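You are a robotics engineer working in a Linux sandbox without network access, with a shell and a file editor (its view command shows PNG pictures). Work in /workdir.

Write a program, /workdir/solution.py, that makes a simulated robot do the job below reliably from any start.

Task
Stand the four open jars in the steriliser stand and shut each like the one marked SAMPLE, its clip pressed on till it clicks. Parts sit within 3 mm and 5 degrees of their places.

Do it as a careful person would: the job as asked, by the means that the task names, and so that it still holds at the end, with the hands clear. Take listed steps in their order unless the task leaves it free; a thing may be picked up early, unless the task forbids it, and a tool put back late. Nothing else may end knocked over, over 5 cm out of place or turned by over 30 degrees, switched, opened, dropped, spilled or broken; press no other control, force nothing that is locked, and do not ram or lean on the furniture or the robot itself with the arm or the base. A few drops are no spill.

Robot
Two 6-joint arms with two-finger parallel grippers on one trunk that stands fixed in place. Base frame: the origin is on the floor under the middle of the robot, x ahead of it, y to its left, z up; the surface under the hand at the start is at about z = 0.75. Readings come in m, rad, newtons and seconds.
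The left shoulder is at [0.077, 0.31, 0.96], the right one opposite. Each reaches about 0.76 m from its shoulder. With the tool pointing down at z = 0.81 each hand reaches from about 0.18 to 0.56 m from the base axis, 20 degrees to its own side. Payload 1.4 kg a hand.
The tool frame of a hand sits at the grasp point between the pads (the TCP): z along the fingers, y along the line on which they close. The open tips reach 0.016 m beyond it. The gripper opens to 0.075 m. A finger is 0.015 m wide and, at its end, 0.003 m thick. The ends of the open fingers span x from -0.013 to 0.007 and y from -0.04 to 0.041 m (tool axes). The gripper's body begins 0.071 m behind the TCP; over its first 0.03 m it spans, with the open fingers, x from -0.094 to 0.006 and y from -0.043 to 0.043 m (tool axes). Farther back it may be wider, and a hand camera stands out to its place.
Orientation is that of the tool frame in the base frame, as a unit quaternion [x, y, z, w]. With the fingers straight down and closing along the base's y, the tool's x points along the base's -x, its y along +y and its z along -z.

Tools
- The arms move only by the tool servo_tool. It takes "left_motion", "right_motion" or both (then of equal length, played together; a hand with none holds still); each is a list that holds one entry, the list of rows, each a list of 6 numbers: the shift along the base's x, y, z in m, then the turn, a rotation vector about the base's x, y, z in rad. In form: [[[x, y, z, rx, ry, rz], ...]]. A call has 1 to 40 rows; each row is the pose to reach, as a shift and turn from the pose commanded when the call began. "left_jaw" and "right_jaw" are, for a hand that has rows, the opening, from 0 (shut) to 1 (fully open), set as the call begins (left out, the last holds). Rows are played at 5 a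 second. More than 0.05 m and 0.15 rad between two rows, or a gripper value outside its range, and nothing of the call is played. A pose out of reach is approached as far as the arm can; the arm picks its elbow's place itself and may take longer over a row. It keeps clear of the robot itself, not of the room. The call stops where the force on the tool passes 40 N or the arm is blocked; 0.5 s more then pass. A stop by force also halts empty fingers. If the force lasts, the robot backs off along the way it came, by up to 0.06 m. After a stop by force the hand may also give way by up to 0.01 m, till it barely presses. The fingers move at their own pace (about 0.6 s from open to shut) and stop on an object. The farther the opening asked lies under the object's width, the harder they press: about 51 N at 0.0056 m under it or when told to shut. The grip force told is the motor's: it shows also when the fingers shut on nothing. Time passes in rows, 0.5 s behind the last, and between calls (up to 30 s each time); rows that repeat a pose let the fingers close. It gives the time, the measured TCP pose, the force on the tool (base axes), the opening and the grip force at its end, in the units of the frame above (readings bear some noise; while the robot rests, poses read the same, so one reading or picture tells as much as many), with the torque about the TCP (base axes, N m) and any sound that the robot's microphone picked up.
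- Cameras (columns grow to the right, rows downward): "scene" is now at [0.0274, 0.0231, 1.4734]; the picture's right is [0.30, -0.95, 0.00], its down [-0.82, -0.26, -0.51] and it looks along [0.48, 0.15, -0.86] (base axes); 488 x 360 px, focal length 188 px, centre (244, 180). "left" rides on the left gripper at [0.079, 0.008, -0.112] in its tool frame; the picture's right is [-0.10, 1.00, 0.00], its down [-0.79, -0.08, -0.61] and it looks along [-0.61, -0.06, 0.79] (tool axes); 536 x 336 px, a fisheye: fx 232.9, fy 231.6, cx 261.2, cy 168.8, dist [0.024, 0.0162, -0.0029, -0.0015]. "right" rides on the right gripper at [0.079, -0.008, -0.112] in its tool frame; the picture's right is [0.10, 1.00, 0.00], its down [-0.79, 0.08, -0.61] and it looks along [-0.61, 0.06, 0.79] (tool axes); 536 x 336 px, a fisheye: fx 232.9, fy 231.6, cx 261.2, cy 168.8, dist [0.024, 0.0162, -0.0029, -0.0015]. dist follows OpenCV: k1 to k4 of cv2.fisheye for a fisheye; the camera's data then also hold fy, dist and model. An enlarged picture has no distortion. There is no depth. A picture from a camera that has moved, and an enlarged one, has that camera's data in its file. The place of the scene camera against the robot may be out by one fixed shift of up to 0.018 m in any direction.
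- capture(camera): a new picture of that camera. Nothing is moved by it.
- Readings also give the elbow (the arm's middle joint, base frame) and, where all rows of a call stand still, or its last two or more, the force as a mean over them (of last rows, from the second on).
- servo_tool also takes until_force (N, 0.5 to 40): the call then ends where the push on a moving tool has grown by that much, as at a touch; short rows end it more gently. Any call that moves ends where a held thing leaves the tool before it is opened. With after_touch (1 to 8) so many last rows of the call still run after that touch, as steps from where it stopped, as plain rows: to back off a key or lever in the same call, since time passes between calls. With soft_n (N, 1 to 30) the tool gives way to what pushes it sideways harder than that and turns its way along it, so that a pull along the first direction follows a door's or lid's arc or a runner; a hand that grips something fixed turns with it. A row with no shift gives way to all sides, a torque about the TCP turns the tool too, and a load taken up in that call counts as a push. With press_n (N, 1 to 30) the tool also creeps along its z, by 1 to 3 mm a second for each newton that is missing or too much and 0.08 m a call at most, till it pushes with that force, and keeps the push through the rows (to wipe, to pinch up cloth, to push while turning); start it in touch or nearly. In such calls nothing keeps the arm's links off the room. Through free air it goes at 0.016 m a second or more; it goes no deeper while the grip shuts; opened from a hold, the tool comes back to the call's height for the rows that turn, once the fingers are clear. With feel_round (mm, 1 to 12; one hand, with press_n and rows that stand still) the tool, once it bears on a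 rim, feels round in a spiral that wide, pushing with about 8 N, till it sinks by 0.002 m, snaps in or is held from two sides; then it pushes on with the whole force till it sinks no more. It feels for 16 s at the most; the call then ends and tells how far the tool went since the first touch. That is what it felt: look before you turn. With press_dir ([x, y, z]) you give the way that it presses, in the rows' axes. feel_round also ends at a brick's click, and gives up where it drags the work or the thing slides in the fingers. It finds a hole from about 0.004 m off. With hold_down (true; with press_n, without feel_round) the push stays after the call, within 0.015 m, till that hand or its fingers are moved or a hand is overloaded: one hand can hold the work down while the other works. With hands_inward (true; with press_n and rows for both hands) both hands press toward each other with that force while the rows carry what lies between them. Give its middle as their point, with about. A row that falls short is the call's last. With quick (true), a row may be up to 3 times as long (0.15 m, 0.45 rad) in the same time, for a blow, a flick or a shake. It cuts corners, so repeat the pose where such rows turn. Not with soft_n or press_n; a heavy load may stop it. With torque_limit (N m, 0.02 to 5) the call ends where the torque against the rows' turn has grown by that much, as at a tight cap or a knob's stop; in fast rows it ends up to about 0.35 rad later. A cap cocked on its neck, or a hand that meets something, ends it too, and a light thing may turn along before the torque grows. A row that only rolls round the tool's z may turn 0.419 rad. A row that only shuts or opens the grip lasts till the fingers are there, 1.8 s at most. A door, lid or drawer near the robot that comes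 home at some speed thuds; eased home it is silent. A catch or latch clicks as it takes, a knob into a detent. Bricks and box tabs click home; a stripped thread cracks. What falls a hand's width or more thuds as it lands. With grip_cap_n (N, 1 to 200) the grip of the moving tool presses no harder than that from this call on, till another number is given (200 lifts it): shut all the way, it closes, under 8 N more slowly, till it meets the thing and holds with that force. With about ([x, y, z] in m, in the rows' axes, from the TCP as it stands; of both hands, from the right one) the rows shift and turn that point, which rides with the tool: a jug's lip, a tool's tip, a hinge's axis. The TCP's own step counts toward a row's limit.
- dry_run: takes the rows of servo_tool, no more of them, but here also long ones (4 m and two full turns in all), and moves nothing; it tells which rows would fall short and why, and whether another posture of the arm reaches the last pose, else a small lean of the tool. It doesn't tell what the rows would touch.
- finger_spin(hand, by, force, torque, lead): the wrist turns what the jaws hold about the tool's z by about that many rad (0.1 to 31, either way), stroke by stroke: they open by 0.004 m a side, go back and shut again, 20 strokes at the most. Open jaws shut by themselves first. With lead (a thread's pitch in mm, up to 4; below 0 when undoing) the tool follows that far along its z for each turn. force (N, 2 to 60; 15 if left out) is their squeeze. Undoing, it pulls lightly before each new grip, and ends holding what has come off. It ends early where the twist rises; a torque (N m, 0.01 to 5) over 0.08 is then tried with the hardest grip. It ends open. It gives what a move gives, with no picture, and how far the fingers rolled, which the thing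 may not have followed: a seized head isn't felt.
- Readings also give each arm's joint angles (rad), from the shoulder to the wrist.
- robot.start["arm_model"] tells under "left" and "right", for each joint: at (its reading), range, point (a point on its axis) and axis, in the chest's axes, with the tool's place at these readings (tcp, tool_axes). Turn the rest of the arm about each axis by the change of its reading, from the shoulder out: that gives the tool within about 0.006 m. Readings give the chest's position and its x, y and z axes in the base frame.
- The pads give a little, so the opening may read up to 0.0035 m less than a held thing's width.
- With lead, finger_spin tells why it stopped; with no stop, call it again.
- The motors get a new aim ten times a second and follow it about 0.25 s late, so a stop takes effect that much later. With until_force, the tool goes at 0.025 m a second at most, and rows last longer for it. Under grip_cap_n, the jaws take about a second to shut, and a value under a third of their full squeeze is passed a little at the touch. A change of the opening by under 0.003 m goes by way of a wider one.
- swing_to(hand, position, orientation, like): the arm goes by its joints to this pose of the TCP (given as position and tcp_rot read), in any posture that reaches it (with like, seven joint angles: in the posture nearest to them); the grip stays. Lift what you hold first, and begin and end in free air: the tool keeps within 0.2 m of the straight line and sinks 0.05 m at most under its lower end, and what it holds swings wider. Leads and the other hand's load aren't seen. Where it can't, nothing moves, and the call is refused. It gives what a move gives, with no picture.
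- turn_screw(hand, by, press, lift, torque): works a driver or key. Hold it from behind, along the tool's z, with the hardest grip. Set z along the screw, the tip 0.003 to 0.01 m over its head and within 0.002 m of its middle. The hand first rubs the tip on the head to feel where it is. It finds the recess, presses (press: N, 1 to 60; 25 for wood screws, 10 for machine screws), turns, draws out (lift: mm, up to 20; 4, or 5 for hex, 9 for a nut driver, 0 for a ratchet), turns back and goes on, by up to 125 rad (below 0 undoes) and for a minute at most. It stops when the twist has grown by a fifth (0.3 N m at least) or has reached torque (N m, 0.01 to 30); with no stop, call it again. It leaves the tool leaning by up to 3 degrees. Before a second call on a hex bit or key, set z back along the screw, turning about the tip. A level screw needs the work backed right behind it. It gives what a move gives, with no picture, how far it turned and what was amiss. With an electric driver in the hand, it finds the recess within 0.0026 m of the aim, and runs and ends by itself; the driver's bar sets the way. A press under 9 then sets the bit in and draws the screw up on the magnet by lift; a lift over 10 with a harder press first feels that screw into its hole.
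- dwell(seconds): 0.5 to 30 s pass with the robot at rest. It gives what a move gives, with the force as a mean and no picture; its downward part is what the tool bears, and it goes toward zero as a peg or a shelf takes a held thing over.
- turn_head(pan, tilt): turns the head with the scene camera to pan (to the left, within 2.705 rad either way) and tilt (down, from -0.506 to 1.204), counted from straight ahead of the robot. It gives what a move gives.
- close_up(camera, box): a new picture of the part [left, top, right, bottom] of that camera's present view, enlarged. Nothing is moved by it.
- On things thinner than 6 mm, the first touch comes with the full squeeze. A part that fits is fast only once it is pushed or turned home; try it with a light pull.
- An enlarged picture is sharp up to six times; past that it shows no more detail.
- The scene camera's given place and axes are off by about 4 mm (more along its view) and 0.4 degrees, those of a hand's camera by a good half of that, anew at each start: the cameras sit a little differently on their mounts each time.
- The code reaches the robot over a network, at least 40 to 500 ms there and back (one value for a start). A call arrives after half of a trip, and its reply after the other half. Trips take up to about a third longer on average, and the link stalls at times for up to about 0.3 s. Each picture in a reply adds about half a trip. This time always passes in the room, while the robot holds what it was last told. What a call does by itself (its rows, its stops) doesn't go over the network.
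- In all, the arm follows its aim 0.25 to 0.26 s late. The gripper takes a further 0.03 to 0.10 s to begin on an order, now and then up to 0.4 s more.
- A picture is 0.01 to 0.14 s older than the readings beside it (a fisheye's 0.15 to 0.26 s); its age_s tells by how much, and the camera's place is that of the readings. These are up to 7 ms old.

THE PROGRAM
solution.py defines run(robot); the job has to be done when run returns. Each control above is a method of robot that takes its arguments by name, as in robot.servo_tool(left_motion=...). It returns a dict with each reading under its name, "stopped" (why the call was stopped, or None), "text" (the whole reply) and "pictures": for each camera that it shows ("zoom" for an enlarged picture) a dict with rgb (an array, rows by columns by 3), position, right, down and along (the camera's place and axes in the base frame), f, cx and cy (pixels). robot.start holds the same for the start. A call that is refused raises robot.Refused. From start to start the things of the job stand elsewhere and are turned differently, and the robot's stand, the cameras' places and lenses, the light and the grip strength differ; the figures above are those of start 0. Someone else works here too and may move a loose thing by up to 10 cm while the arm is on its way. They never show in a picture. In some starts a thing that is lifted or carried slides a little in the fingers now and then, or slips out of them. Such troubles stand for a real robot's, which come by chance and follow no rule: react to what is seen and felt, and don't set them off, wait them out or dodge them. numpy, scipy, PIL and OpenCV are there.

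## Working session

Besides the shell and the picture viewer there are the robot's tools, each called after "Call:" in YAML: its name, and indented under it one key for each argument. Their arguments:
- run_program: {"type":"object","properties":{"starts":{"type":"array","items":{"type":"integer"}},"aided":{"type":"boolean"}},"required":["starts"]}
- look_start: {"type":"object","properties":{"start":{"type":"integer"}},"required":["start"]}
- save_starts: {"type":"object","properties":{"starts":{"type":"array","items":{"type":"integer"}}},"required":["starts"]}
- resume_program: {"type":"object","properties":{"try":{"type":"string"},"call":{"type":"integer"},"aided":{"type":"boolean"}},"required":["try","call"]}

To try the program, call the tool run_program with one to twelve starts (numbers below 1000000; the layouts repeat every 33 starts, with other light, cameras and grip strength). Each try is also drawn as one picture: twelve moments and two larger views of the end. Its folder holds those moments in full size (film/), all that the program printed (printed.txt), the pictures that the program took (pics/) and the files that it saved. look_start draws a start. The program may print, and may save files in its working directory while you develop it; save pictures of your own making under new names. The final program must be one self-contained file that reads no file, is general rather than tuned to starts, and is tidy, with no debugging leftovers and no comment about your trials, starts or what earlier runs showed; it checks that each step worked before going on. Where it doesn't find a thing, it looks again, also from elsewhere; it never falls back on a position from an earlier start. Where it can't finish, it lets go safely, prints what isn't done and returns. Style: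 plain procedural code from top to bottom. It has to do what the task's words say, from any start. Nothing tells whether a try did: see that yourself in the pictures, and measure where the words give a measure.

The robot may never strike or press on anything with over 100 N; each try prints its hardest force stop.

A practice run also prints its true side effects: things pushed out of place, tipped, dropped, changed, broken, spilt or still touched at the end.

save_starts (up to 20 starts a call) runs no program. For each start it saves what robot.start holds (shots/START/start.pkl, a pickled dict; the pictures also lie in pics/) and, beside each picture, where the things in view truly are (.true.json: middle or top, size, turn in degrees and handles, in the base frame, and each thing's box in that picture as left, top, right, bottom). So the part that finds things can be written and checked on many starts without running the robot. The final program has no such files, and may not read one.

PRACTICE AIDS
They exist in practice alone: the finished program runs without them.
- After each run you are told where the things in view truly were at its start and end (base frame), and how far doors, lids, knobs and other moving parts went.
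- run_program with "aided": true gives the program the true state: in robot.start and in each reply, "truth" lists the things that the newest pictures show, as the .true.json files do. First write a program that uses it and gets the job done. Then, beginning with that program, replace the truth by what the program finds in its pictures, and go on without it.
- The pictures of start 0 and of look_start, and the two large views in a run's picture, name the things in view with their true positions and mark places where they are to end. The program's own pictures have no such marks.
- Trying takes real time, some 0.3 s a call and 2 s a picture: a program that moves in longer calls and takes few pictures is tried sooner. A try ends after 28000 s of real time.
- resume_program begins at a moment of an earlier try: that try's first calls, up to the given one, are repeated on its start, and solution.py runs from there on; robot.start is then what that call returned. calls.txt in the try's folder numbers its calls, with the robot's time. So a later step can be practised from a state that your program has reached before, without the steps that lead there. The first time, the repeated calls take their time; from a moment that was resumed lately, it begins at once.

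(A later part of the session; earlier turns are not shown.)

```bash
cd /workdir; cat src/10_geometry.py src/20_arm.py src/30_camera.py
```

```text
"""Stand four jars in the steriliser stand and shut each with a ring, a lid and a clip.

The scene camera finds the parts. Each arm is calibrated on the stand's grid of holes.
The hand cameras measure every part before it is gripped, in the fingers, and once it is put down.
Poses are 4 x 4 matrices in the base frame; lengths are in metres and angles in radians.
"""
import cv2
import numpy as np
from scipy.optimize import least_squares
from scipy.spatial import cKDTree
from scipy.spatial.transform import Rotation

# ---------------------------------------------------------------- poses

DOWN = np.diag([-1.0, 1.0, -1.0, 1.0])


def shift(x=0.0, y=0.0, z=0.0):
    pose = np.eye(4)
    pose[:3, 3] = x, y, z
    return pose


def turn(axis, angle):
    i, j = {"x": (1, 2), "y": (2, 0), "z": (0, 1)}[axis]
    pose = np.eye(4)
    pose[i, i] = pose[j, j] = np.cos(angle)
    pose[j, i], pose[i, j] = np.sin(angle), -np.sin(angle)
    return pose


def as_pose(steps):
    """The poses of 6-vectors that hold a shift and a rotation vector."""
    steps = np.array(steps, float)
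    poses = np.tile(np.eye(4), steps.shape[:-1] + (1, 1))
    poses[..., :3, :3] = Rotation.from_rotvec(steps[..., 3:]).as_matrix()
    poses[..., :3, 3] = steps[..., :3]
    return poses


def step_between(start, end):
    """The shift and rotation vector, in base axes, that lead from one pose to another."""
    rotation = Rotation.from_matrix(end[:3, :3] @ start[:3, :3].T)
    return np.r_[end[:3, 3] - start[:3, 3], rotation.as_rotvec()]


def moved(poses, points):
    """Points given in the frame of each pose, in the outer frame."""
    return np.asarray(points) @ np.swapaxes(poses[..., :3, :3], -1, -2) + poses[..., None, :3, 3]


def upright(pose):
    """The pose turned about its origin by the least angle that makes its z point up."""
    axis = np.cross(pose[:3, 2], [0, 0, 1])
    angle = np.arccos(np.clip(pose[2, 2], -1, 1))
    result = as_pose(np.r_[pose[:3, 3], axis * angle / (np.linalg.norm(axis) + 1e-12)])
    result[:3, :3] = result[:3, :3] @ pose[:3, :3]
    return result


# ---------------------------------------------------------------- arms

UPPER_ARM, FOREARM, ELBOW_OFFSET, WRIST_LINK = 0.264, 0.245, 0.06, 0.074
WRIST_TO_TCP = shift(0.044, 0, 0.1663)
JOINT_LOW = np.array([-2.5, -1.5, 0.56, -1.5, -1.5, -2.03])
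JOINT_HIGH = np.array([2.5, 2.0, 3.0, 1.5, 1.5, 2.03])
SHOULDER, ELBOW, PITCH = 1, 2, 3
# With an elbow straighter than this, friction reads as a great force when the hand moves out or in.
STRETCHED = 0.86
FULL_OPENING = 0.075
# Every joint ends a move turning the same way, so that its friction lag and backlash stay the same.
SENSE = np.array([1, 1, 1, -1, -1, 1])
RUN_UP = np.array([0.012, 0.02, 0.02, 0.025, 0.02, 0.02])
# How far the command turns back before a joint does, and how that and its lag grow with the hand's lever.
BAND = np.array([0.016, 0.017, 0.03, 0.04, 0.036, 0.029])
BAND_PER_LEVER = np.array([0, 0.105, 0, 0, 0, 0])
LAG_PER_LEVER = np.array([0, 0.042, 0, 0, 0, 0])
STIFFNESS = np.array([35.0, 55.0, 45.0, 8.0, 8.0, 8.0])
POSE_WEIGHTS = np.array([1, 1, 1, 0.05, 0.05, 0.03]) * 1000


def new_arms(start):
    arms = []
    for name, side in (("left", 1), ("right", -1)):
        arm = {"name": name, "side": side, "both": arms, "base": np.array([0.06, 0.3 * side, 0.96]),
               "origin": np.zeros(3), "offsets": np.zeros(6), "lens": start["pictures"][name],
               "lag": np.array([0.008, 0.007, 0.013, -0.022, -0.019, 0.015]),
               "load": 0.0, "tip": np.eye(4), "clicked": False, "misses": []}
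        take_readings(arm, start)
        arm["command"] = arm["joints"]
        arm["mount"] = np.linalg.inv(forward(arm, arm["joints"])) @ camera_of(arm["lens"])["pose"]
        arms.append(arm)
    return arms


def forward(arm, joints):
    """The tool pose as the robot reckons it from azimuth, shoulder, elbow, pitch, roll and spin."""
    azimuth, shoulder, elbow, pitch, roll, spin = joints
    return (shift(*arm["base"]) @ turn("z", azimuth) @ shift(x=0.02)
            @ turn("y", shoulder) @ shift(z=UPPER_ARM)
            @ turn("y", elbow - np.pi / 2) @ shift(FOREARM, 0, ELBOW_OFFSET)
            @ turn("y", pitch - np.pi / 2) @ shift(z=-WRIST_LINK)
            @ turn("x", roll) @ turn("z", spin) @ DOWN @ WRIST_TO_TCP)


def tool_pose(arm, joints=None):
    """Where the tool truly is, by the arm's calibration."""
    joints = arm["joints"] if joints is None else joints
    return shift(*arm["origin"]) @ forward(arm, joints + arm["offsets"])


def tip_pose(arm, joints=None):
    """Where the part in the fingers is, or the tool if they are empty."""
    return tool_pose(arm, joints) @ arm["tip"]


def joints_for(arm, poses, straightest=0.3):
    """The inverse of tool_pose for a stack of poses; one that needs a straighter elbow is drawn in level."""
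    wrists = poses @ np.linalg.inv(WRIST_TO_TCP) @ DOWN
    x, y, z = (wrists[:, :3, 3] - arm["base"] - arm["origin"]).T
    azimuth = np.arctan2(y, x)
    hands = Rotation.from_euler("z", -azimuth[:, None]) * Rotation.from_matrix(wrists[:, :3, :3])
    tilt, roll, spin = hands.as_euler("YXZ").T
    out, up = np.hypot(x, y) - 0.02 + WRIST_LINK * np.sin(tilt), z + WRIST_LINK * np.cos(tilt)
    lower, crook = np.hypot(FOREARM, ELBOW_OFFSET), np.arctan2(ELBOW_OFFSET, FOREARM)
    farthest = UPPER_ARM**2 + lower**2 + 2 * UPPER_ARM * lower * np.cos(straightest - crook)
    out = np.minimum(out, np.sqrt(np.maximum(farthest - up**2, 0)))
    bend = np.arccos(np.clip((out**2 + up**2 - UPPER_ARM**2 - lower**2) / (2 * UPPER_ARM * lower), -1, 1))
    shoulder = np.arctan2(out, up) - np.arctan2(lower * np.sin(bend), UPPER_ARM + lower * np.cos(bend))
    elbow = bend + crook
    return np.c_[azimuth, shoulder, elbow, tilt - shoulder - elbow + np.pi, roll, spin] - arm["offsets"]


def room_in_joints(joints):
    return np.minimum(joints - JOINT_LOW, JOINT_HIGH - joints).min(axis=-1)


def tool_jacobian(arm, joints):
    pose = forward(arm, joints)
    return np.array([step_between(pose, forward(arm, joints + step)) for step in np.eye(6) * 1e-5]).T / 1e-5


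def take_readings(arm, reply):
    """Note the opening and the joints; the finer reading of the TCP refines the rounded angles."""
    name, side = arm["name"], arm["side"]
    angles = np.delete(reply[name + "_joint angles"], 2)
    joints = (angles - [0, 0, 0, 0, np.pi / 2, 0]) * [-side, 1, 1, 1, side, side]
    rest = reply[name + "_position"] - forward(arm, joints)[:3, 3]
    levers = tool_jacobian(arm, joints)[:3]
    arm["joints"] = joints + levers.T @ np.linalg.solve(levers @ levers.T + 0.005 * np.eye(3), rest)
    arm["opening"] = reply[name + "_gripper_width"]


def anchor(robot, arm, reply):
    """Command the arm outright to where it is, so that later rows count from a known pose."""
    name, arm["command"] = arm["name"], arm["joints"]
    try:
        take_readings(arm, robot.swing_to(hand=name, position=list(reply[name + "_position"]),
                                          orientation=list(reply[name + "_tcp_rot"]),
                                          like=list(reply[name + "_joint angles"])))
    except robot.Refused:
        pass


def eased(arm, waypoints, softness):
    """Rows of joints through the waypoints. Speed builds up and dies down over so many rows,
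    because the soft joints overshoot a sudden stop."""
    waypoints = np.concatenate([np.linspace(*pair, int(np.abs(pair[1] - pair[0]).max() / 0.1) + 1, endpoint=False)
                                for pair in zip(waypoints, waypoints[1:])] + [waypoints[-1:]])
    poses = [forward(arm, joints) for joints in waypoints]
    steps = np.array([step_between(*pair) for pair in zip(poses, poses[1:])])
    lengths = np.maximum(np.linalg.norm(steps[:, :3], axis=1) / 0.04, np.linalg.norm(steps[:, 3:], axis=1) / 0.12)
    marks = np.r_[0, np.cumsum(lengths + 1e-6)]
    speeds = np.convolve(np.ones(int(marks[-1]) + 1), np.hanning(softness + 2)[1:-1])
    times = np.cumsum(speeds) / speeds.sum() * marks[-1]
    return list(np.array([np.interp(times, marks, column) for column in waypoints.T]).T)


def play(robot, arm, rows, opening=None):
    """Command these rows of joints, and the opening if one is given; False if the arm doesn't get there.
    A stop leaves both arms commanded to where they are."""
    options = {} if opening is None else {arm["name"] + "_jaw": float(np.clip(opening / FULL_OPENING, 0, 1))}
    for part in np.array_split(np.array(rows), (len(rows) + 39) // 40):
        start = forward(arm, arm["command"])
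        options[arm["name"] + "_motion"] = [[step_between(start, forward(arm, row)).tolist() for row in part]]
        reply = robot.servo_tool(**options)
        arm["command"] = part[-1]
        take_readings(arm, reply)
        arm["clicked"] |= any(sound in reply["text"].partition("heard:")[2] for sound in ("click", "snap"))
        if reply["stopped"]:
            for each in arm["both"]:
                take_readings(each, reply)
                each["command"] = each["joints"]
            return False
        if np.abs(arm["command"] - arm["joints"]).max() > 0.13 and arm["load"] >= 0:
            anchor(robot, arm, reply)
            return False
    return True


def one_way_step(arm, joints, target, sense, least, still=(ELBOW,)):
    """The joint step nearest to the target in which each joint turns in its sense by at least so much.
    Some stay still, above all the elbow, which moves in jerks."""
    turns, least = np.delete(np.diag(sense), still, axis=0), np.delete(least, still)

    def error(sizes):
        return np.r_[step_between(tip_pose(arm, joints + sizes @ turns), target) * POSE_WEIGHTS, sizes]

    return least_squares(error, least + 0.005, bounds=(least, np.inf), x_scale=0.01, ftol=1e-4).x @ turns


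def hover_joints(arm, target, height):
    """Joints about this high over a target, from which all joints reach it in their sense."""
    joints = joints_for(arm, (target @ np.linalg.inv(arm["tip"]))[None])[0]
    return joints + one_way_step(arm, joints, shift(z=height) @ target, -SENSE, RUN_UP)


def command_for(arm, joints, drive=1.0):
    """The command that leaves the joints here, with the load in hand. A joint's drive is 1 where it comes
    in its sense, -1 where it comes against it, and 0 where it is to stay slack."""
    levers = -tool_jacobian(arm, joints)[2]
    lag = arm["lag"] + levers * (LAG_PER_LEVER - arm["load"] / STIFFNESS)
    return joints + lag - SENSE * (BAND + np.abs(levers) * BAND_PER_LEVER) * (1 - drive) / 2


def leg(arm, command, path, softness):
    """Rows that lead from a command along a path of joints, with each joint's friction taken up."""
    drives = np.tanh(np.diff(path, axis=0) * SENSE / 0.004)
    commands = np.array([command_for(arm, *pair) for pair in zip(path, np.r_[drives[:1], drives])])
    commands[0] = command + 0.7 * (commands[0] - command)
    return eased(arm, [command, commands[0]], 1) + eased(arm, commands, softness)


def legs_between(arm, start, end):
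    """Rows from one place to another; at full stretch, the joint that lifts the hand turns before the other."""
    change = (end - start)[[SHOULDER, ELBOW]]
    if min(start[ELBOW], end[ELBOW]) > STRETCHED - 0.06 or change.prod() > 0:
        return leg(arm, arm["command"], [start, end], 7)
    corner = start.copy()
    corner[[SHOULDER, ELBOW]] += np.minimum(change, 0)
    corner[PITCH] = min(corner[PITCH] - change.min(), JOINT_HIGH[PITCH])
    rows = leg(arm, arm["command"], [start, corner], 6)
    return rows + leg(arm, rows[-1], [corner, end], 7)


def arrive(robot, arm, joints):
    """Go to these joints with a short run-up, and learn how far they lag."""
    behind = joints - SENSE * RUN_UP
    rows = legs_between(arm, arm["joints"], behind)
    if not play(robot, arm, rows + leg(arm, rows[-1], [behind, joints], 6)):
        return False
    arm["lag"] = arm["lag"] + np.clip(arm["command"] - command_for(arm, arm["joints"]), -0.02, 0.02) * 0.4
    return True


def creep(robot, arm, target, aside, above, tries=6):
    """Come down on the target from a hover and nudge the tip till it is no farther aside of it or above it
    than this, or till it has gone astray. Gives the way that is left, which is endless if the arm is stopped."""
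    extra = np.zeros(6)
    for attempt in range(tries):
        miss = step_between(tip_pose(arm), target)[:3]
        far, low, wide = miss[2] < -0.02, -miss[2] < above, np.linalg.norm(miss[:2])
        if low and wide < aside or miss[2] > 0.003 or attempt and wide > 0.006:
            break
        aim = shift(z=0.009 if far else -miss[2] if low else above / 3) @ target
        step = one_way_step(arm, arm["joints"], aim, SENSE, np.zeros(6), [SHOULDER, ELBOW] if low else [ELBOW])
        driven = np.abs(step) > 0.001
        if not driven.any():
            break
        drive = np.where(driven, 1, np.insert(np.full(5, 0.4), ELBOW, 0))
        command = command_for(arm, arm["joints"] + step, drive) + extra * driven
        if not play(robot, arm, eased(arm, [arm["command"], command], 9 if far else 6)):
            return np.full(3, np.inf)
        extra[driven] = np.clip(command - command_for(arm, arm["joints"]), -0.02, 0.02)[driven]
    return step_between(tip_pose(arm), target)[:3]


def rise(robot, arm, height):
    """Go straight up."""
    step = one_way_step(arm, arm["joints"], shift(z=height) @ tip_pose(arm), -SENSE, np.zeros(6))
    play(robot, arm, leg(arm, arm["command"], [arm["joints"], arm["joints"] + step], 6))


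def relax(robot, arm):
    """Take all strain off the joints, so that the hand doesn't spring when it lets go."""
    arm["load"] = 0.0
    play(robot, arm, eased(arm, [arm["command"], command_for(arm, arm["joints"], 0)], 4))


def set_jaws(robot, arm, opening):
    """Open or shut the fingers where they are."""
    play(robot, arm, [arm["command"]] * 5, opening)


# ---------------------------------------------------------------- pictures

def camera_of(picture, pose=None):
    """A picture as a pinhole camera, at the given pose or else at the one that came with it."""
    if pose is None:
        pose = shift(*picture["position"])
        axes = np.array([picture["right"], picture["down"], picture["along"]]).T
        pose[:3, :3] = Rotation.from_matrix(axes).as_matrix()
    return {"pose": pose, "f": picture["f"], "centre": np.array([picture["cx"], picture["cy"]]),
            "rgb": picture["rgb"]}


def project(camera, points):
    local = (points - camera["pose"][:3, 3]) @ camera["pose"][:3, :3]
    return local[..., :2] / np.maximum(local[..., 2:], 1e-3) * camera["f"] + camera["centre"]


def on_level(camera, pixels, height):
    """The points at this height that the pixels show."""
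    rays = np.c_[(pixels - camera["centre"]) / camera["f"], np.ones(len(pixels))] @ camera["pose"][:3, :3].T
    return camera["pose"][:3, 3] + rays * (height - camera["pose"][2, 3]) / rays[:, 2:]


def sample(image, pixels):
    pixels = (pixels - 0.5).astype(np.float32)
    return cv2.remap(image, pixels[..., 0], pixels[..., 1], cv2.INTER_LINEAR, borderMode=cv2.BORDER_REPLICATE)


def level_grid(xs, ys, height):
    return np.stack(np.broadcast_arrays(xs[:, None], ys[None, :], height), axis=-1)


def close_up(robot, name, lens, pose, middle, half):
    size = np.array(lens["rgb"].shape[1::-1])
    middle = np.clip(middle, half, size - half)
    box = np.r_[middle - half, middle + half].tolist()
    return camera_of(robot.close_up(camera=name, box=box)["pictures"]["zoom"], pose)


def scene_view(robot, scene, point, focal):
    """An enlarged scene picture round a point, with this focal length."""
    half = np.array(scene["rgb"].shape[1::-1]) / 2 * scene["f"] / focal
    return close_up(robot, "scene", scene, scene["pose"], project(scene, np.asarray(point)), half)


def hand_view(robot, arm, point, radius):
    """An enlarged hand picture that shows this much round a point, taken once the arm has come to rest."""
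    play(robot, arm, [arm["command"]])
    pose, lens = tool_pose(arm) @ arm["mount"], arm["lens"]
    local = (point - pose[:3, 3]) @ pose[:3, :3]
    aside = np.linalg.norm(local[:2]) + 1e-9
    middle = local[:2] / aside * np.arctan2(aside, local[2]) * lens["f"] + [lens["cx"], lens["cy"]]
    half = np.clip(np.arctan2(radius, np.linalg.norm(local)) * lens["f"], 45, 120)
    return close_up(robot, arm["name"], lens, pose, middle, np.array([half, half]))
```

```bash
cd /workdir; cat src/40_shapes.py src/50_space.py src/60_calibration.py
```

```text
# ---------------------------------------------------------------- shapes and their edges

def unit(vectors):
    return vectors / np.maximum(np.linalg.norm(vectors, axis=-1, keepdims=True), 1e-12)


def edge(start, end, normals, seen, hidden):
    """Points along an edge, each with its direction, the normals of the two faces that meet there,
    and its weight when neither, one or both of these faces are turned to the camera."""
    count = max(1, round(np.linalg.norm(end - start) / 0.003))
    return [np.r_[start + (end - start) * (k + 0.5) / count, unit(end - start), *normals, hidden, 1, seen]
            for k in range(count)]


def turned_shape(profile, hidden=0.0, at=(0, 0), facets=48):
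    """The edges of a solid of revolution; its profile runs anticlockwise in (radius, height), in mm."""
    profile = np.array(profile) / 1000
    normals = unit(np.roll(profile, -1, axis=0) - profile)[:, ::-1] * [1, -1]
    step, rows = 2 * np.pi / facets, []

    def around(vector, angle):
        return np.array([vector[0] * np.cos(angle), vector[0] * np.sin(angle), vector[1]])

    for k, corner in enumerate(profile):
        following = profile[(k + 1) % len(profile)]
        for angle in np.arange(facets) * step:
            if corner[0] > 0:
                rows.append(np.r_[around(corner, angle), around((1, 0), angle + np.pi / 2),
                                  around(normals[k - 1], angle), around(normals[k], angle), hidden, 1, 1])
            if corner[0] > 0 and abs(normals[k][0]) > 0.5:
                rows += edge(around(corner, angle), around(following, angle),
                             [around(normals[k], angle + way * step / 2) for way in (-1, 1)], 0, 0)
    return np.array(rows) + np.r_[at, np.zeros(13)]


def bar_shape(profile, width):
    """The edges of a bar along x; its profile runs anticlockwise in (y, z), in mm."""
    profile = np.c_[np.zeros(len(profile)), profile] / 1000
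    normals = np.cross(unit(np.roll(profile, -1, axis=0) - profile), [1, 0, 0])
    half, rows = np.array([width / 2000, 0, 0]), []
    for k, corner in enumerate(profile):
        rows += edge(corner - half, corner + half, [normals[k - 1], normals[k]], 1, 0)
        for end in (half, -half):
            rows += edge(corner + end, profile[(k + 1) % len(profile)] + end, [normals[k], unit(end)], 1, 0)
    return np.array(rows)


def raised(shape, height):
    return shape + np.r_[0, 0, height, np.zeros(12)]


def mirrored(half):
    return half + [(-y, z) for y, z in half[::-1]]


def outline_shape(corners):
    """The edges along a chain of corners, in mm, that show from every side."""
    corners = np.array(corners) / 1000
    return np.array([row for pair in zip(corners, corners[1:]) for row in edge(*pair, np.zeros((2, 3)), 1, 1)])


# Each part has its origin in the middle of its underside. A ring's tab points along x, a clip spans along y.
SHAPES = {
    "jar": np.r_[turned_shape([(0, 4), (24.5, 4), (24.5, 56), (18.3, 62), (18.3, 66.5), (0, 66.5)]),
                 turned_shape([(0, 0), (25, 0), (27, 2), (27, 58.5), (29, 58.5), (29, 64.5), (21.5, 64.5),
                               (21.5, 72.5), (20, 74), (18.5, 74), (0, 66)])],
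    "ring": np.r_[turned_shape([(22.5, 0), (29, 0), (29, 3), (22.5, 3)]),
                  outline_shape([(29, -4.5, 3), (37, -4.5, 3), (37, 4.5, 3), (29, 4.5, 3)])],
    "lid": np.r_[turned_shape([(0, 0), (29, 0), (29, 13), (27, 15), (0, 15)]),
                 turned_shape([(0, 0), (23.7, 0), (22.5, 9), (0, 9)])],
    "clip": np.r_[bar_shape(mirrored([(30, 28.7), (29.9, 4.7), (33.7, 0), (34.8, 1), (31.5, 5.3), (31.7, 30)]), 16),
                  bar_shape(mirrored([(8.7, 30.2), (8.7, 41.3)]), 15.2)],
    "cup": turned_shape([(31, 0), (33.5, 0), (33.5, 22), (31, 22)]),
}
# The parts of a shut jar in their order, with the height of each over the jar's underside.
SEATS = {"jar": 0.0, "ring": 0.0645, "lid": 0.0675, "clip": 0.0537}
SHAPES["sample"] = np.concatenate([raised(SHAPES[kind], seat) for kind, seat in SEATS.items()])


def visible_edges(camera, shape, pose, cover):
    """The edge points of a shape that the picture should show: places, pixels, normals and weights."""
    sight = moved(np.linalg.inv(pose), [camera["pose"][:3, 3]]) - shape[:, :3]
    facing = ((shape[:, 6:9] * sight).sum(1) > 0).astype(int) + ((shape[:, 9:12] * sight).sum(1) > 0)
    weights = shape[np.arange(len(shape)), 12 + facing]
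    points = moved(pose, shape[:, :3])
    pixels = project(camera, points)
    along = project(camera, moved(pose, shape[:, :3] + shape[:, 3:6] * 1e-4)) - pixels
    shown = (weights > 0) & (pixels > 2).all(1) & (pixels < np.array(cover.shape[::-1]) - 2).all(1)
    shown[shown] = ~cover[tuple(pixels[shown, ::-1].astype(int).T)]
    return points[shown], pixels[shown], unit(along[shown, ::-1] * [1, -1]), weights[shown]


def edges_across(camera, pixels, normals, reach):
    """The strength and exact offset of the picture's edges on a line across each edge point."""
    if "log" not in camera:
        camera["log"] = cv2.GaussianBlur(np.log(camera["rgb"].astype(np.float32) + 25), (0, 0), 0.7)
    offsets = np.arange(-reach - 2, reach + 3)
    lines = pixels[:, None] + normals[:, None] * offsets[:, None]
    aside = normals[:, None, ::-1] * [1, -1]
    colours = np.mean([sample(camera["log"], lines + aside * k) for k in (-2.4, -1.2, 0, 1.2, 2.4)], axis=0)
    slope = np.linalg.norm(colours[:, 2:] - colours[:, :-2], axis=-1)
    before, here, after = slope[:, :-2], slope[:, 1:-1], slope[:, 2:]
    peak = (here > before) & (here >= after)
    exact = offsets[2:-2] + peak * 0.5 * (after - before) / np.maximum(2 * here - before - after, 1e-6)
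    return peak * here**2 / (here**2 + 0.08**2), exact


def edge_support(camera, shape, pose, cover, slack=1.2):
    """The share of a shape's edges that the picture confirms at this pose."""
    _, pixels, normals, weights = visible_edges(camera, shape, pose, cover)
    if len(pixels) < 12:
        return 0.0
    strength, exact = edges_across(camera, pixels, normals, int(3 * slack))
    return np.average((strength * np.exp(-0.5 * (exact / slack)**2)).max(1), weights=weights)


def align(camera, shape, guess, frame, spread, cover, centre, scatter, count):
    """Pull the edges of a shape onto those of the picture from many starting points round a centre.
    Poses count in units of the spread, from the guess, in the frame's axes. Gives the best few."""
    def pose_at(values):
        return frame @ as_pose(values * spread) @ np.linalg.inv(frame) @ guess

    points, pixels, normals, weights = visible_edges(camera, shape, pose_at(centre), cover)
    if len(pixels) < 12:
        return []
    nudges = pose_at(centre + np.eye(6) * 1e-3) @ np.linalg.inv(pose_at(centre))
    slopes = ((project(camera, moved(nudges, points)) - pixels) * normals).sum(-1).T * 1e3
    reach = int(np.clip(2.5 * scatter * np.linalg.norm(slopes, axis=1).max(), 6, 60))
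    strength, exact = edges_across(camera, pixels, normals, reach)
    strongest = np.argsort(-strength, axis=1)[:, :max(4, reach // 2)]
    strength, exact = (np.take_along_axis(table, strongest, 1) for table in (strength, exact))
    gaps = exact[:, None, :] - np.arange(-reach, reach + 1)[:, None]
    squares = (slopes[:, :, None] * slopes[:, None, :]).reshape(-1, 36)
    steps = np.random.default_rng(0).normal(0, scatter, (count, 6))
    steps[0], rows = 0, np.arange(len(pixels))
    for slack in (5, 3, 2, 1.2) if count > 1 else (2, 1.2):
        pull = strength[:, None, :] * np.exp(-0.5 * (gaps / slack)**2)
        match, nearest = pull.max(2), np.take_along_axis(exact, pull.argmax(2), 1)
        for _ in range(4):
            columns = np.clip(np.rint(steps @ slopes.T) + reach, 0, 2 * reach).astype(int)
            trust = match[rows, columns] * weights * 0.15 / slack**2
            steps = np.linalg.solve((trust @ squares).reshape(-1, 6, 6) + np.eye(6),
                                    ((trust * nearest[rows, columns]) @ slopes - centre)[..., None])[..., 0]
    merit = match[rows, columns] @ weights / weights.sum() - 0.005 * ((centre + steps)**2).sum(1)
    best = []
    for step in steps[np.argsort(-merit)]:
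        if len(best) < 4 and all(np.abs(slopes @ (step - other)).mean() > 1.5 for other in best):
            best.append(step)
    return [(centre + step, pose_at(centre + step)) for step in best]


def fit_shape(camera, shape, guess, frame, spread, cover=None):
    """The pose near the guess at which a shape's edges match the picture best, and how well they do.
    The spread tells how far the guess may be off, as a shift and a turn in the frame's axes."""
    cover = np.zeros(camera["rgb"].shape[:2], bool) if cover is None else cover
    problem = (camera, shape, guess, frame, np.array(spread), cover)
    results = [(-1.0, guess, 0.0)]
    for values, pose in align(*problem, np.zeros(6), 1.0, 120):
        for scatter, count in ((0.25, 20), (0.0, 1)):
            values, pose = (align(*problem, values, scatter, count) or [(values, pose)])[0]
        support = edge_support(camera, shape, pose, cover)
        results.append((support - 0.005 * values @ values, pose, support))
    return max(results, key=lambda result: result[0])[1:]


# ---------------------------------------------------------------- free space

TABLE, BOARD, PLATE = 0.75, 0.762, 0.765
CELL, CLEARANCE = 0.002, 0.035
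MAP_X, MAP_Y = np.arange(0.0, 0.9, CELL), np.arange(-0.7, 0.8, CELL)
# Sections of a finger in the tool frame: z, x of its back, and its thickness.
FINGER = np.array([(0.015, -0.006, 0.003), (0.0, -0.018, 0.007), (-0.02, -0.037, 0.012),
                   (-0.04, -0.06, 0.022), (-0.056, -0.096, 0.03)])
FINGER_FRONT = 0.006


def finger_points(opening, side):
    levels = np.r_[FINGER[0, 0], 0.008, np.arange(0, -0.057, -0.014)]
    backs, thicknesses = (np.interp(-levels, -FINGER[:, 0], FINGER[:, k]) for k in (1, 2))
    return np.array([(x, side * (opening / 2 + y), z) for z, back, thickness in zip(levels, backs, thicknesses)
                     for x in np.linspace(back, FINGER_FRONT, 3) for y in (0, thickness)])


def hand_points(opening):
    """Points on the fingers, the palm, the wrist and the camera, in the tool frame."""
    palm = [(x, y, -0.062) for x in (-0.094, -0.044, 0.006) for y in (-0.045, -0.015, 0.015, 0.045)]
    wrist = [(x, y, z) for x in (-0.075, -0.013) for y in (-0.03, 0.03) for z in (-0.11, -0.16, -0.24)]
    camera = [(x, y, z) for x, z in ((0.068, -0.118), (0.085, -0.1), (0.11, -0.118)) for y in (-0.024, 0, 0.024)]
    return np.r_[finger_points(opening, 1), finger_points(opening, -1), palm, wrist, camera]


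def cells_of(points):
    cells = np.rint((points[..., :2] - [MAP_X[0], MAP_Y[0]]) / CELL).astype(int)
    return np.clip(cells, 0, [len(MAP_X) - 1, len(MAP_Y) - 1])


def height_at(heights, points):
    cells = cells_of(points)
    return heights[cells[..., 0], cells[..., 1]]


def add_block(heights, points):
    """Raise the height map to the top of these points, all over their outline."""
    block = np.zeros_like(heights)
    cv2.fillConvexPoly(block, cv2.convexHull(cells_of(points)[:, ::-1].astype(np.int32)), points[:, 2].max())
    np.maximum(heights, block, out=heights)


def widened(heights, margin):
    size = 2 * round(margin / CELL) + 1
    return cv2.dilate(heights, cv2.getStructuringElement(cv2.MORPH_ELLIPSE, (size, size)))


def travel(robot, arm, goal, heights, load=np.zeros((0, 3)), opening=None):
    """Rise, cross over everything in the height map and come down at the goal joints; False if that fails."""
    line = np.linspace(arm["joints"], goal, int(np.abs(goal - arm["joints"]).max() / 0.05) + 2)
    poses = np.array([tool_pose(arm, joints) for joints in line])
    points = moved(poses, np.r_[hand_points(FULL_OPENING), load])
    climb = (height_at(widened(heights, 0.034), points) + CLEARANCE - points[..., 2]).max(axis=1)
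    poses[:, 2, 3] = np.maximum(poses[:, 2, 3], (poses[:, 2, 3] + climb).max())
    path = np.clip(joints_for(arm, poses, STRETCHED), JOINT_LOW, JOINT_HIGH)
    if np.abs(path[0] - arm["joints"]).max() > 0.01 and not play(robot, arm, legs_between(arm, arm["joints"], path[0])):
        return False
    return play(robot, arm, leg(arm, arm["command"], path, 6), opening) and arrive(robot, arm, goal)


def park(robot, arm, heights):
    """Take the hand to the side, out of the scene camera's view and the other arm's way."""
    pose = shift(0.18, 0.48 * arm["side"], 1.0) @ turn("z", arm["side"]) @ DOWN
    for _ in range(4):
        if np.linalg.norm(step_between(tool_pose(arm), pose)[:3]) < 0.05:
            break
        travel(robot, arm, joints_for(arm, pose[None])[0], heights)


# ---------------------------------------------------------------- calibration on the stand

HOLE_PITCH = 0.01194
CUP_PLACES = [(x, y) for x in (0.048, -0.048) for y in (0.048, -0.048)]
PLATE_SHAPE = turned_shape([(0, -3), (108, -3), (108, 0), (0, 0)], facets=96)
STAND_SHAPE = np.concatenate([PLATE_SHAPE] + [SHAPES["cup"] + np.r_[place, np.zeros(13)] for place in CUP_PLACES])
FINGERTIP_OUTLINE = np.array([(6, 7.5, -10), (6, 5.8, 0), (6, 3, 15), (6, 0, 15), (-4.5, 0, 15), (-13, 0, 6),
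                              (-19, 0, -2), (-25.5, 0, -12)])


def find_holes(camera, stand, reach):
    """The places of small round dark spots at the level of the stand's plate, in the stand's frame."""
    fine = 0.0005
    axis = np.arange(-reach, reach, fine)
    grey = camera["rgb"].astype(np.float32).mean(axis=2)
    top = cv2.GaussianBlur(sample(grey, project(camera, moved(stand, level_grid(axis, axis, 0.0)))), (0, 0), 1)
    ground = cv2.morphologyEx(top, cv2.MORPH_CLOSE, cv2.getStructuringElement(cv2.MORPH_ELLIPSE, (17, 17)))
    dark = 1 - top / (ground + 1)
    _, labels, boxes, _ = cv2.connectedComponentsWithStats((dark > 0.25).astype(np.uint8))
    spots = []
    for label, (left, up, width, height, area) in enumerate(boxes):
        if 20 < area < 130 and area > 0.62 * width * height and max(width, height) < 1.45 * min(width, height):
            window = np.s_[up:up + height, left:left + width]
            weights = (labels[window] == label) * np.clip(dark[window] - 0.25, 0, 0.2)
            spots.append((np.mgrid[window] * weights).sum(axis=(1, 2)) / weights.sum())
    return np.reshape(spots, (-1, 2)) * fine - reach


def number_holes(spots):
    """Grid numbers for the spots, counted from one in their midst, and which spots lie on the grid."""
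    distances, neighbours = cKDTree(spots).query(spots, 5)
    regular = (np.abs(distances[:, 1:] / HOLE_PITCH - 1) < 0.25).all(axis=1)
    if regular.sum() < 4:
        return spots, np.zeros(len(spots), bool)
    away = np.linalg.norm(spots - np.median(spots[regular], axis=0), axis=1)
    first = np.argmin(np.where(regular, away, np.inf))
    links = (spots[neighbours[first, 1:]] - spots[first]) @ [1, 1j]
    numbers = (spots - spots[first]) @ [1, 1j] / (links**4).mean()**0.25
    numbers, away = np.c_[numbers.real, numbers.imag], np.linalg.norm(spots - spots[first], axis=1)
    for radius, slack in ((0.022, 0.3), (0.035, 0.2), (0.05, 0.15), (0.08, 0.12), (0.2, 0.1), (0.2, 0.06)):
        good = (away < radius) & (np.abs(numbers - np.rint(numbers)).max(axis=1) < slack)
        mapping = cv2.findHomography(spots[good], np.rint(numbers[good]))[0] if good.sum() > 4 else None
        if mapping is None:
            return spots, np.zeros(len(spots), bool)
        numbers = cv2.perspectiveTransform(spots[None], mapping)[0]
    return np.rint(numbers), good


def sight_stand(camera, stand):
    """The camera's pose in the stand's frame, from the holes and the cups; None if they don't show."""
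    spots = find_holes(camera, stand, 0.15)
    numbers, good = number_holes(spots) if len(spots) >= 30 else (spots, np.zeros(0, bool))
    if good.sum() < 30:
        return None
    pixels = project(camera, moved(stand, np.c_[spots[good], np.zeros(good.sum())]))
    numbers = numbers[good] + np.rint((spots[good] / HOLE_PITCH - numbers[good]).mean(axis=0))
    holes, rough = np.c_[numbers * HOLE_PITCH, np.zeros(len(numbers))], np.linalg.inv(stand) @ camera["pose"]
    solution = least_squares(lambda step: (project(dict(camera, pose=as_pose(step) @ rough), holes) - pixels).ravel(),
                             np.zeros(6), loss="cauchy", f_scale=0.2, x_scale=0.01)
    seen, cover = dict(camera, pose=as_pose(solution.x) @ rough), np.zeros(camera["rgb"].shape[:2], bool)
    middles = [shift(i * HOLE_PITCH, j * HOLE_PITCH) for i in range(-5, 6) for j in range(-5, 6)]
    supports = [edge_support(seen, STAND_SHAPE, middle, cover, slack=1.5) for middle in middles]
    return np.linalg.inv(middles[np.argmax(supports)]) @ seen["pose"] if max(supports) > 0.4 else None


def stand_by_holes(camera, stand):
    """The stand's pose as a few of its holes show it, if that is within half their pitch; else None."""
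    spots = find_holes(camera, stand, 0.105)
    if len(spots) < 8:
        return None
    phase = np.angle(np.exp(2j * np.pi * spots / HOLE_PITCH).mean(axis=0)) / (2 * np.pi)
    holes = np.c_[np.rint(spots / HOLE_PITCH - phase) * HOLE_PITCH, np.zeros(len(spots))]
    pixels = project(camera, moved(stand, np.c_[spots, np.zeros(len(spots))]))
    spread = np.array([0.01, 0.01, 0.006, 0.007, 0.007, 0.007])

    def errors(values):
        return np.r_[(project(camera, moved(stand @ as_pose(values * spread), holes)) - pixels).ravel() / 0.3, values]

    solution = least_squares(errors, np.r_[phase * HOLE_PITCH, np.zeros(4)] / spread, loss="cauchy")
    matched = np.abs(solution.fun[:-6]).reshape(-1, 2).max(axis=1) < 3
    step = solution.x * spread
    step[:2] -= np.rint(step[:2] / HOLE_PITCH) * HOLE_PITCH
    return stand @ as_pose(step) if matched.sum() >= max(8, 0.6 * len(spots)) else None


def tints(camera):
    """How much redder than green and how much greener than blue each pixel is."""
    logs = np.log(cv2.GaussianBlur(camera["rgb"].astype(np.float32), (0, 0), 1) + 12)
    return logs[..., :2] - logs[..., 1:]


def colour_cast(camera, stand):
    """The tints that a camera gives to the stand's grey steel."""
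    line = np.linspace(-0.1, 0.1, 100)
    steel = project(camera, moved(stand, np.r_[np.outer(line, [1, 0, 0]), np.outer(line, [0, 1, 0])]))
    return np.median(sample(tints(camera), steel[None])[0], axis=0)


def viewpoints(arm, point):
    """Joints from which the hand camera sees a point well, each unlike those before it."""
    way = point - arm["base"]
    facing = shift(*arm["base"][:2]) @ turn("z", np.arctan2(way[1], way[0]))
    poses = np.array([facing @ shift(out, aside, z) @ turn("z", heading) @ turn("y", -lean) @ DOWN
                      for out in np.arange(0.22, 0.66, 0.04) for aside in (-0.1, 0, 0.1) for z in (0.93, 0.99)
                      for heading in (-0.7, -0.35, 0, 0.35, 0.7) for lean in (-0.3, 0, 0.3, 0.55, 0.75)])
    joints, cameras = joints_for(arm, poses), poses @ arm["mount"]
    sight = point - cameras[:, :3, 3]
    local = np.einsum("nij,ni->nj", cameras[:, :3, :3], unit(sight))
    good = ((room_in_joints(joints) > 0.15) & (unit(sight)[:, 2] < -0.55) & (np.linalg.norm(sight, axis=1) < 0.42)
            & (np.abs(local[:, 0]) < 0.25) & (local[:, 1] < -0.1) & (local[:, 1] > -0.45) & (poses[:, 0, 3] > 0.27))
    if not good.any():
        return []
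    joints = joints[good]
    chosen = [joints[np.argmin(np.linalg.norm(joints - np.median(joints, axis=0), axis=1))]]
    for _ in range(9):
        chosen.append(joints[np.argmax(cKDTree(chosen).query(joints)[0])])
    return chosen


def fit_arm(arm, stand, views, mount):
    """Set the arm's joint offsets, origin and camera mount so that they explain its views of the stand."""
    spread = np.array([8, 5, 5, 35, 35, 35, 18, 15, 3, 0.4, 0.4, 0.4, 4, 4, 4]) / 1000

    def errors(values):
        arm["offsets"], arm["origin"], step = np.split(values * spread, [6, 9])
        arm["mount"] = as_pose(step) @ mount
        misses = [step_between(stand, tool_pose(arm, joints) @ arm["mount"] @ np.linalg.inv(seen))
                  for joints, seen in views]
        return np.r_[(np.array(misses) / [6e-4, 6e-4, 8e-4, 2e-3, 2e-3, 2e-3]).ravel(), values]

    errors(least_squares(errors, np.zeros(15), loss="soft_l1", f_scale=3).x)


def mount_by_fingertips(robot, arm):
    """The hand camera's pose in the tool frame, from where it sees the open fingers; None if it doesn't."""
    camera = dict(hand_view(robot, arm, tool_pose(arm)[:3, 3], 0.058), pose=arm["mount"])
    outline = FINGERTIP_OUTLINE + [0, arm["opening"] * 500, 0]
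    shape = np.r_[outline_shape(outline), outline_shape(outline * [1, -1, 1])]
    fingers, support = fit_shape(camera, shape, np.eye(4), np.eye(4), [0.003, 0.003, 0.004, 0, 0, 0])
    return np.linalg.inv(fingers) @ arm["mount"] if support > 0.65 else None


def calibrate(robot, arm, stand, heights):
    """Find where the arm truly stands against its readings; False if it cannot see enough for that."""
    mount, views = None, []
    for joints in viewpoints(arm, stand[:3, 3]):
        travel(robot, arm, joints, heights, opening=FULL_OPENING)
        if mount is None:
            mount = mount_by_fingertips(robot, arm)
        camera = hand_view(robot, arm, stand[:3, 3], 0.125)
        seen = sight_stand(camera, stand)
        if seen is not None:
            views.append((arm["joints"], seen))
            arm["cast"] = colour_cast(dict(camera, pose=stand @ seen), stand)
        if views and mount is not None:
            fit_arm(arm, stand, views, mount)
            if len(views) >= 5:
                break
    return mount is not None and len(views) >= 3
```

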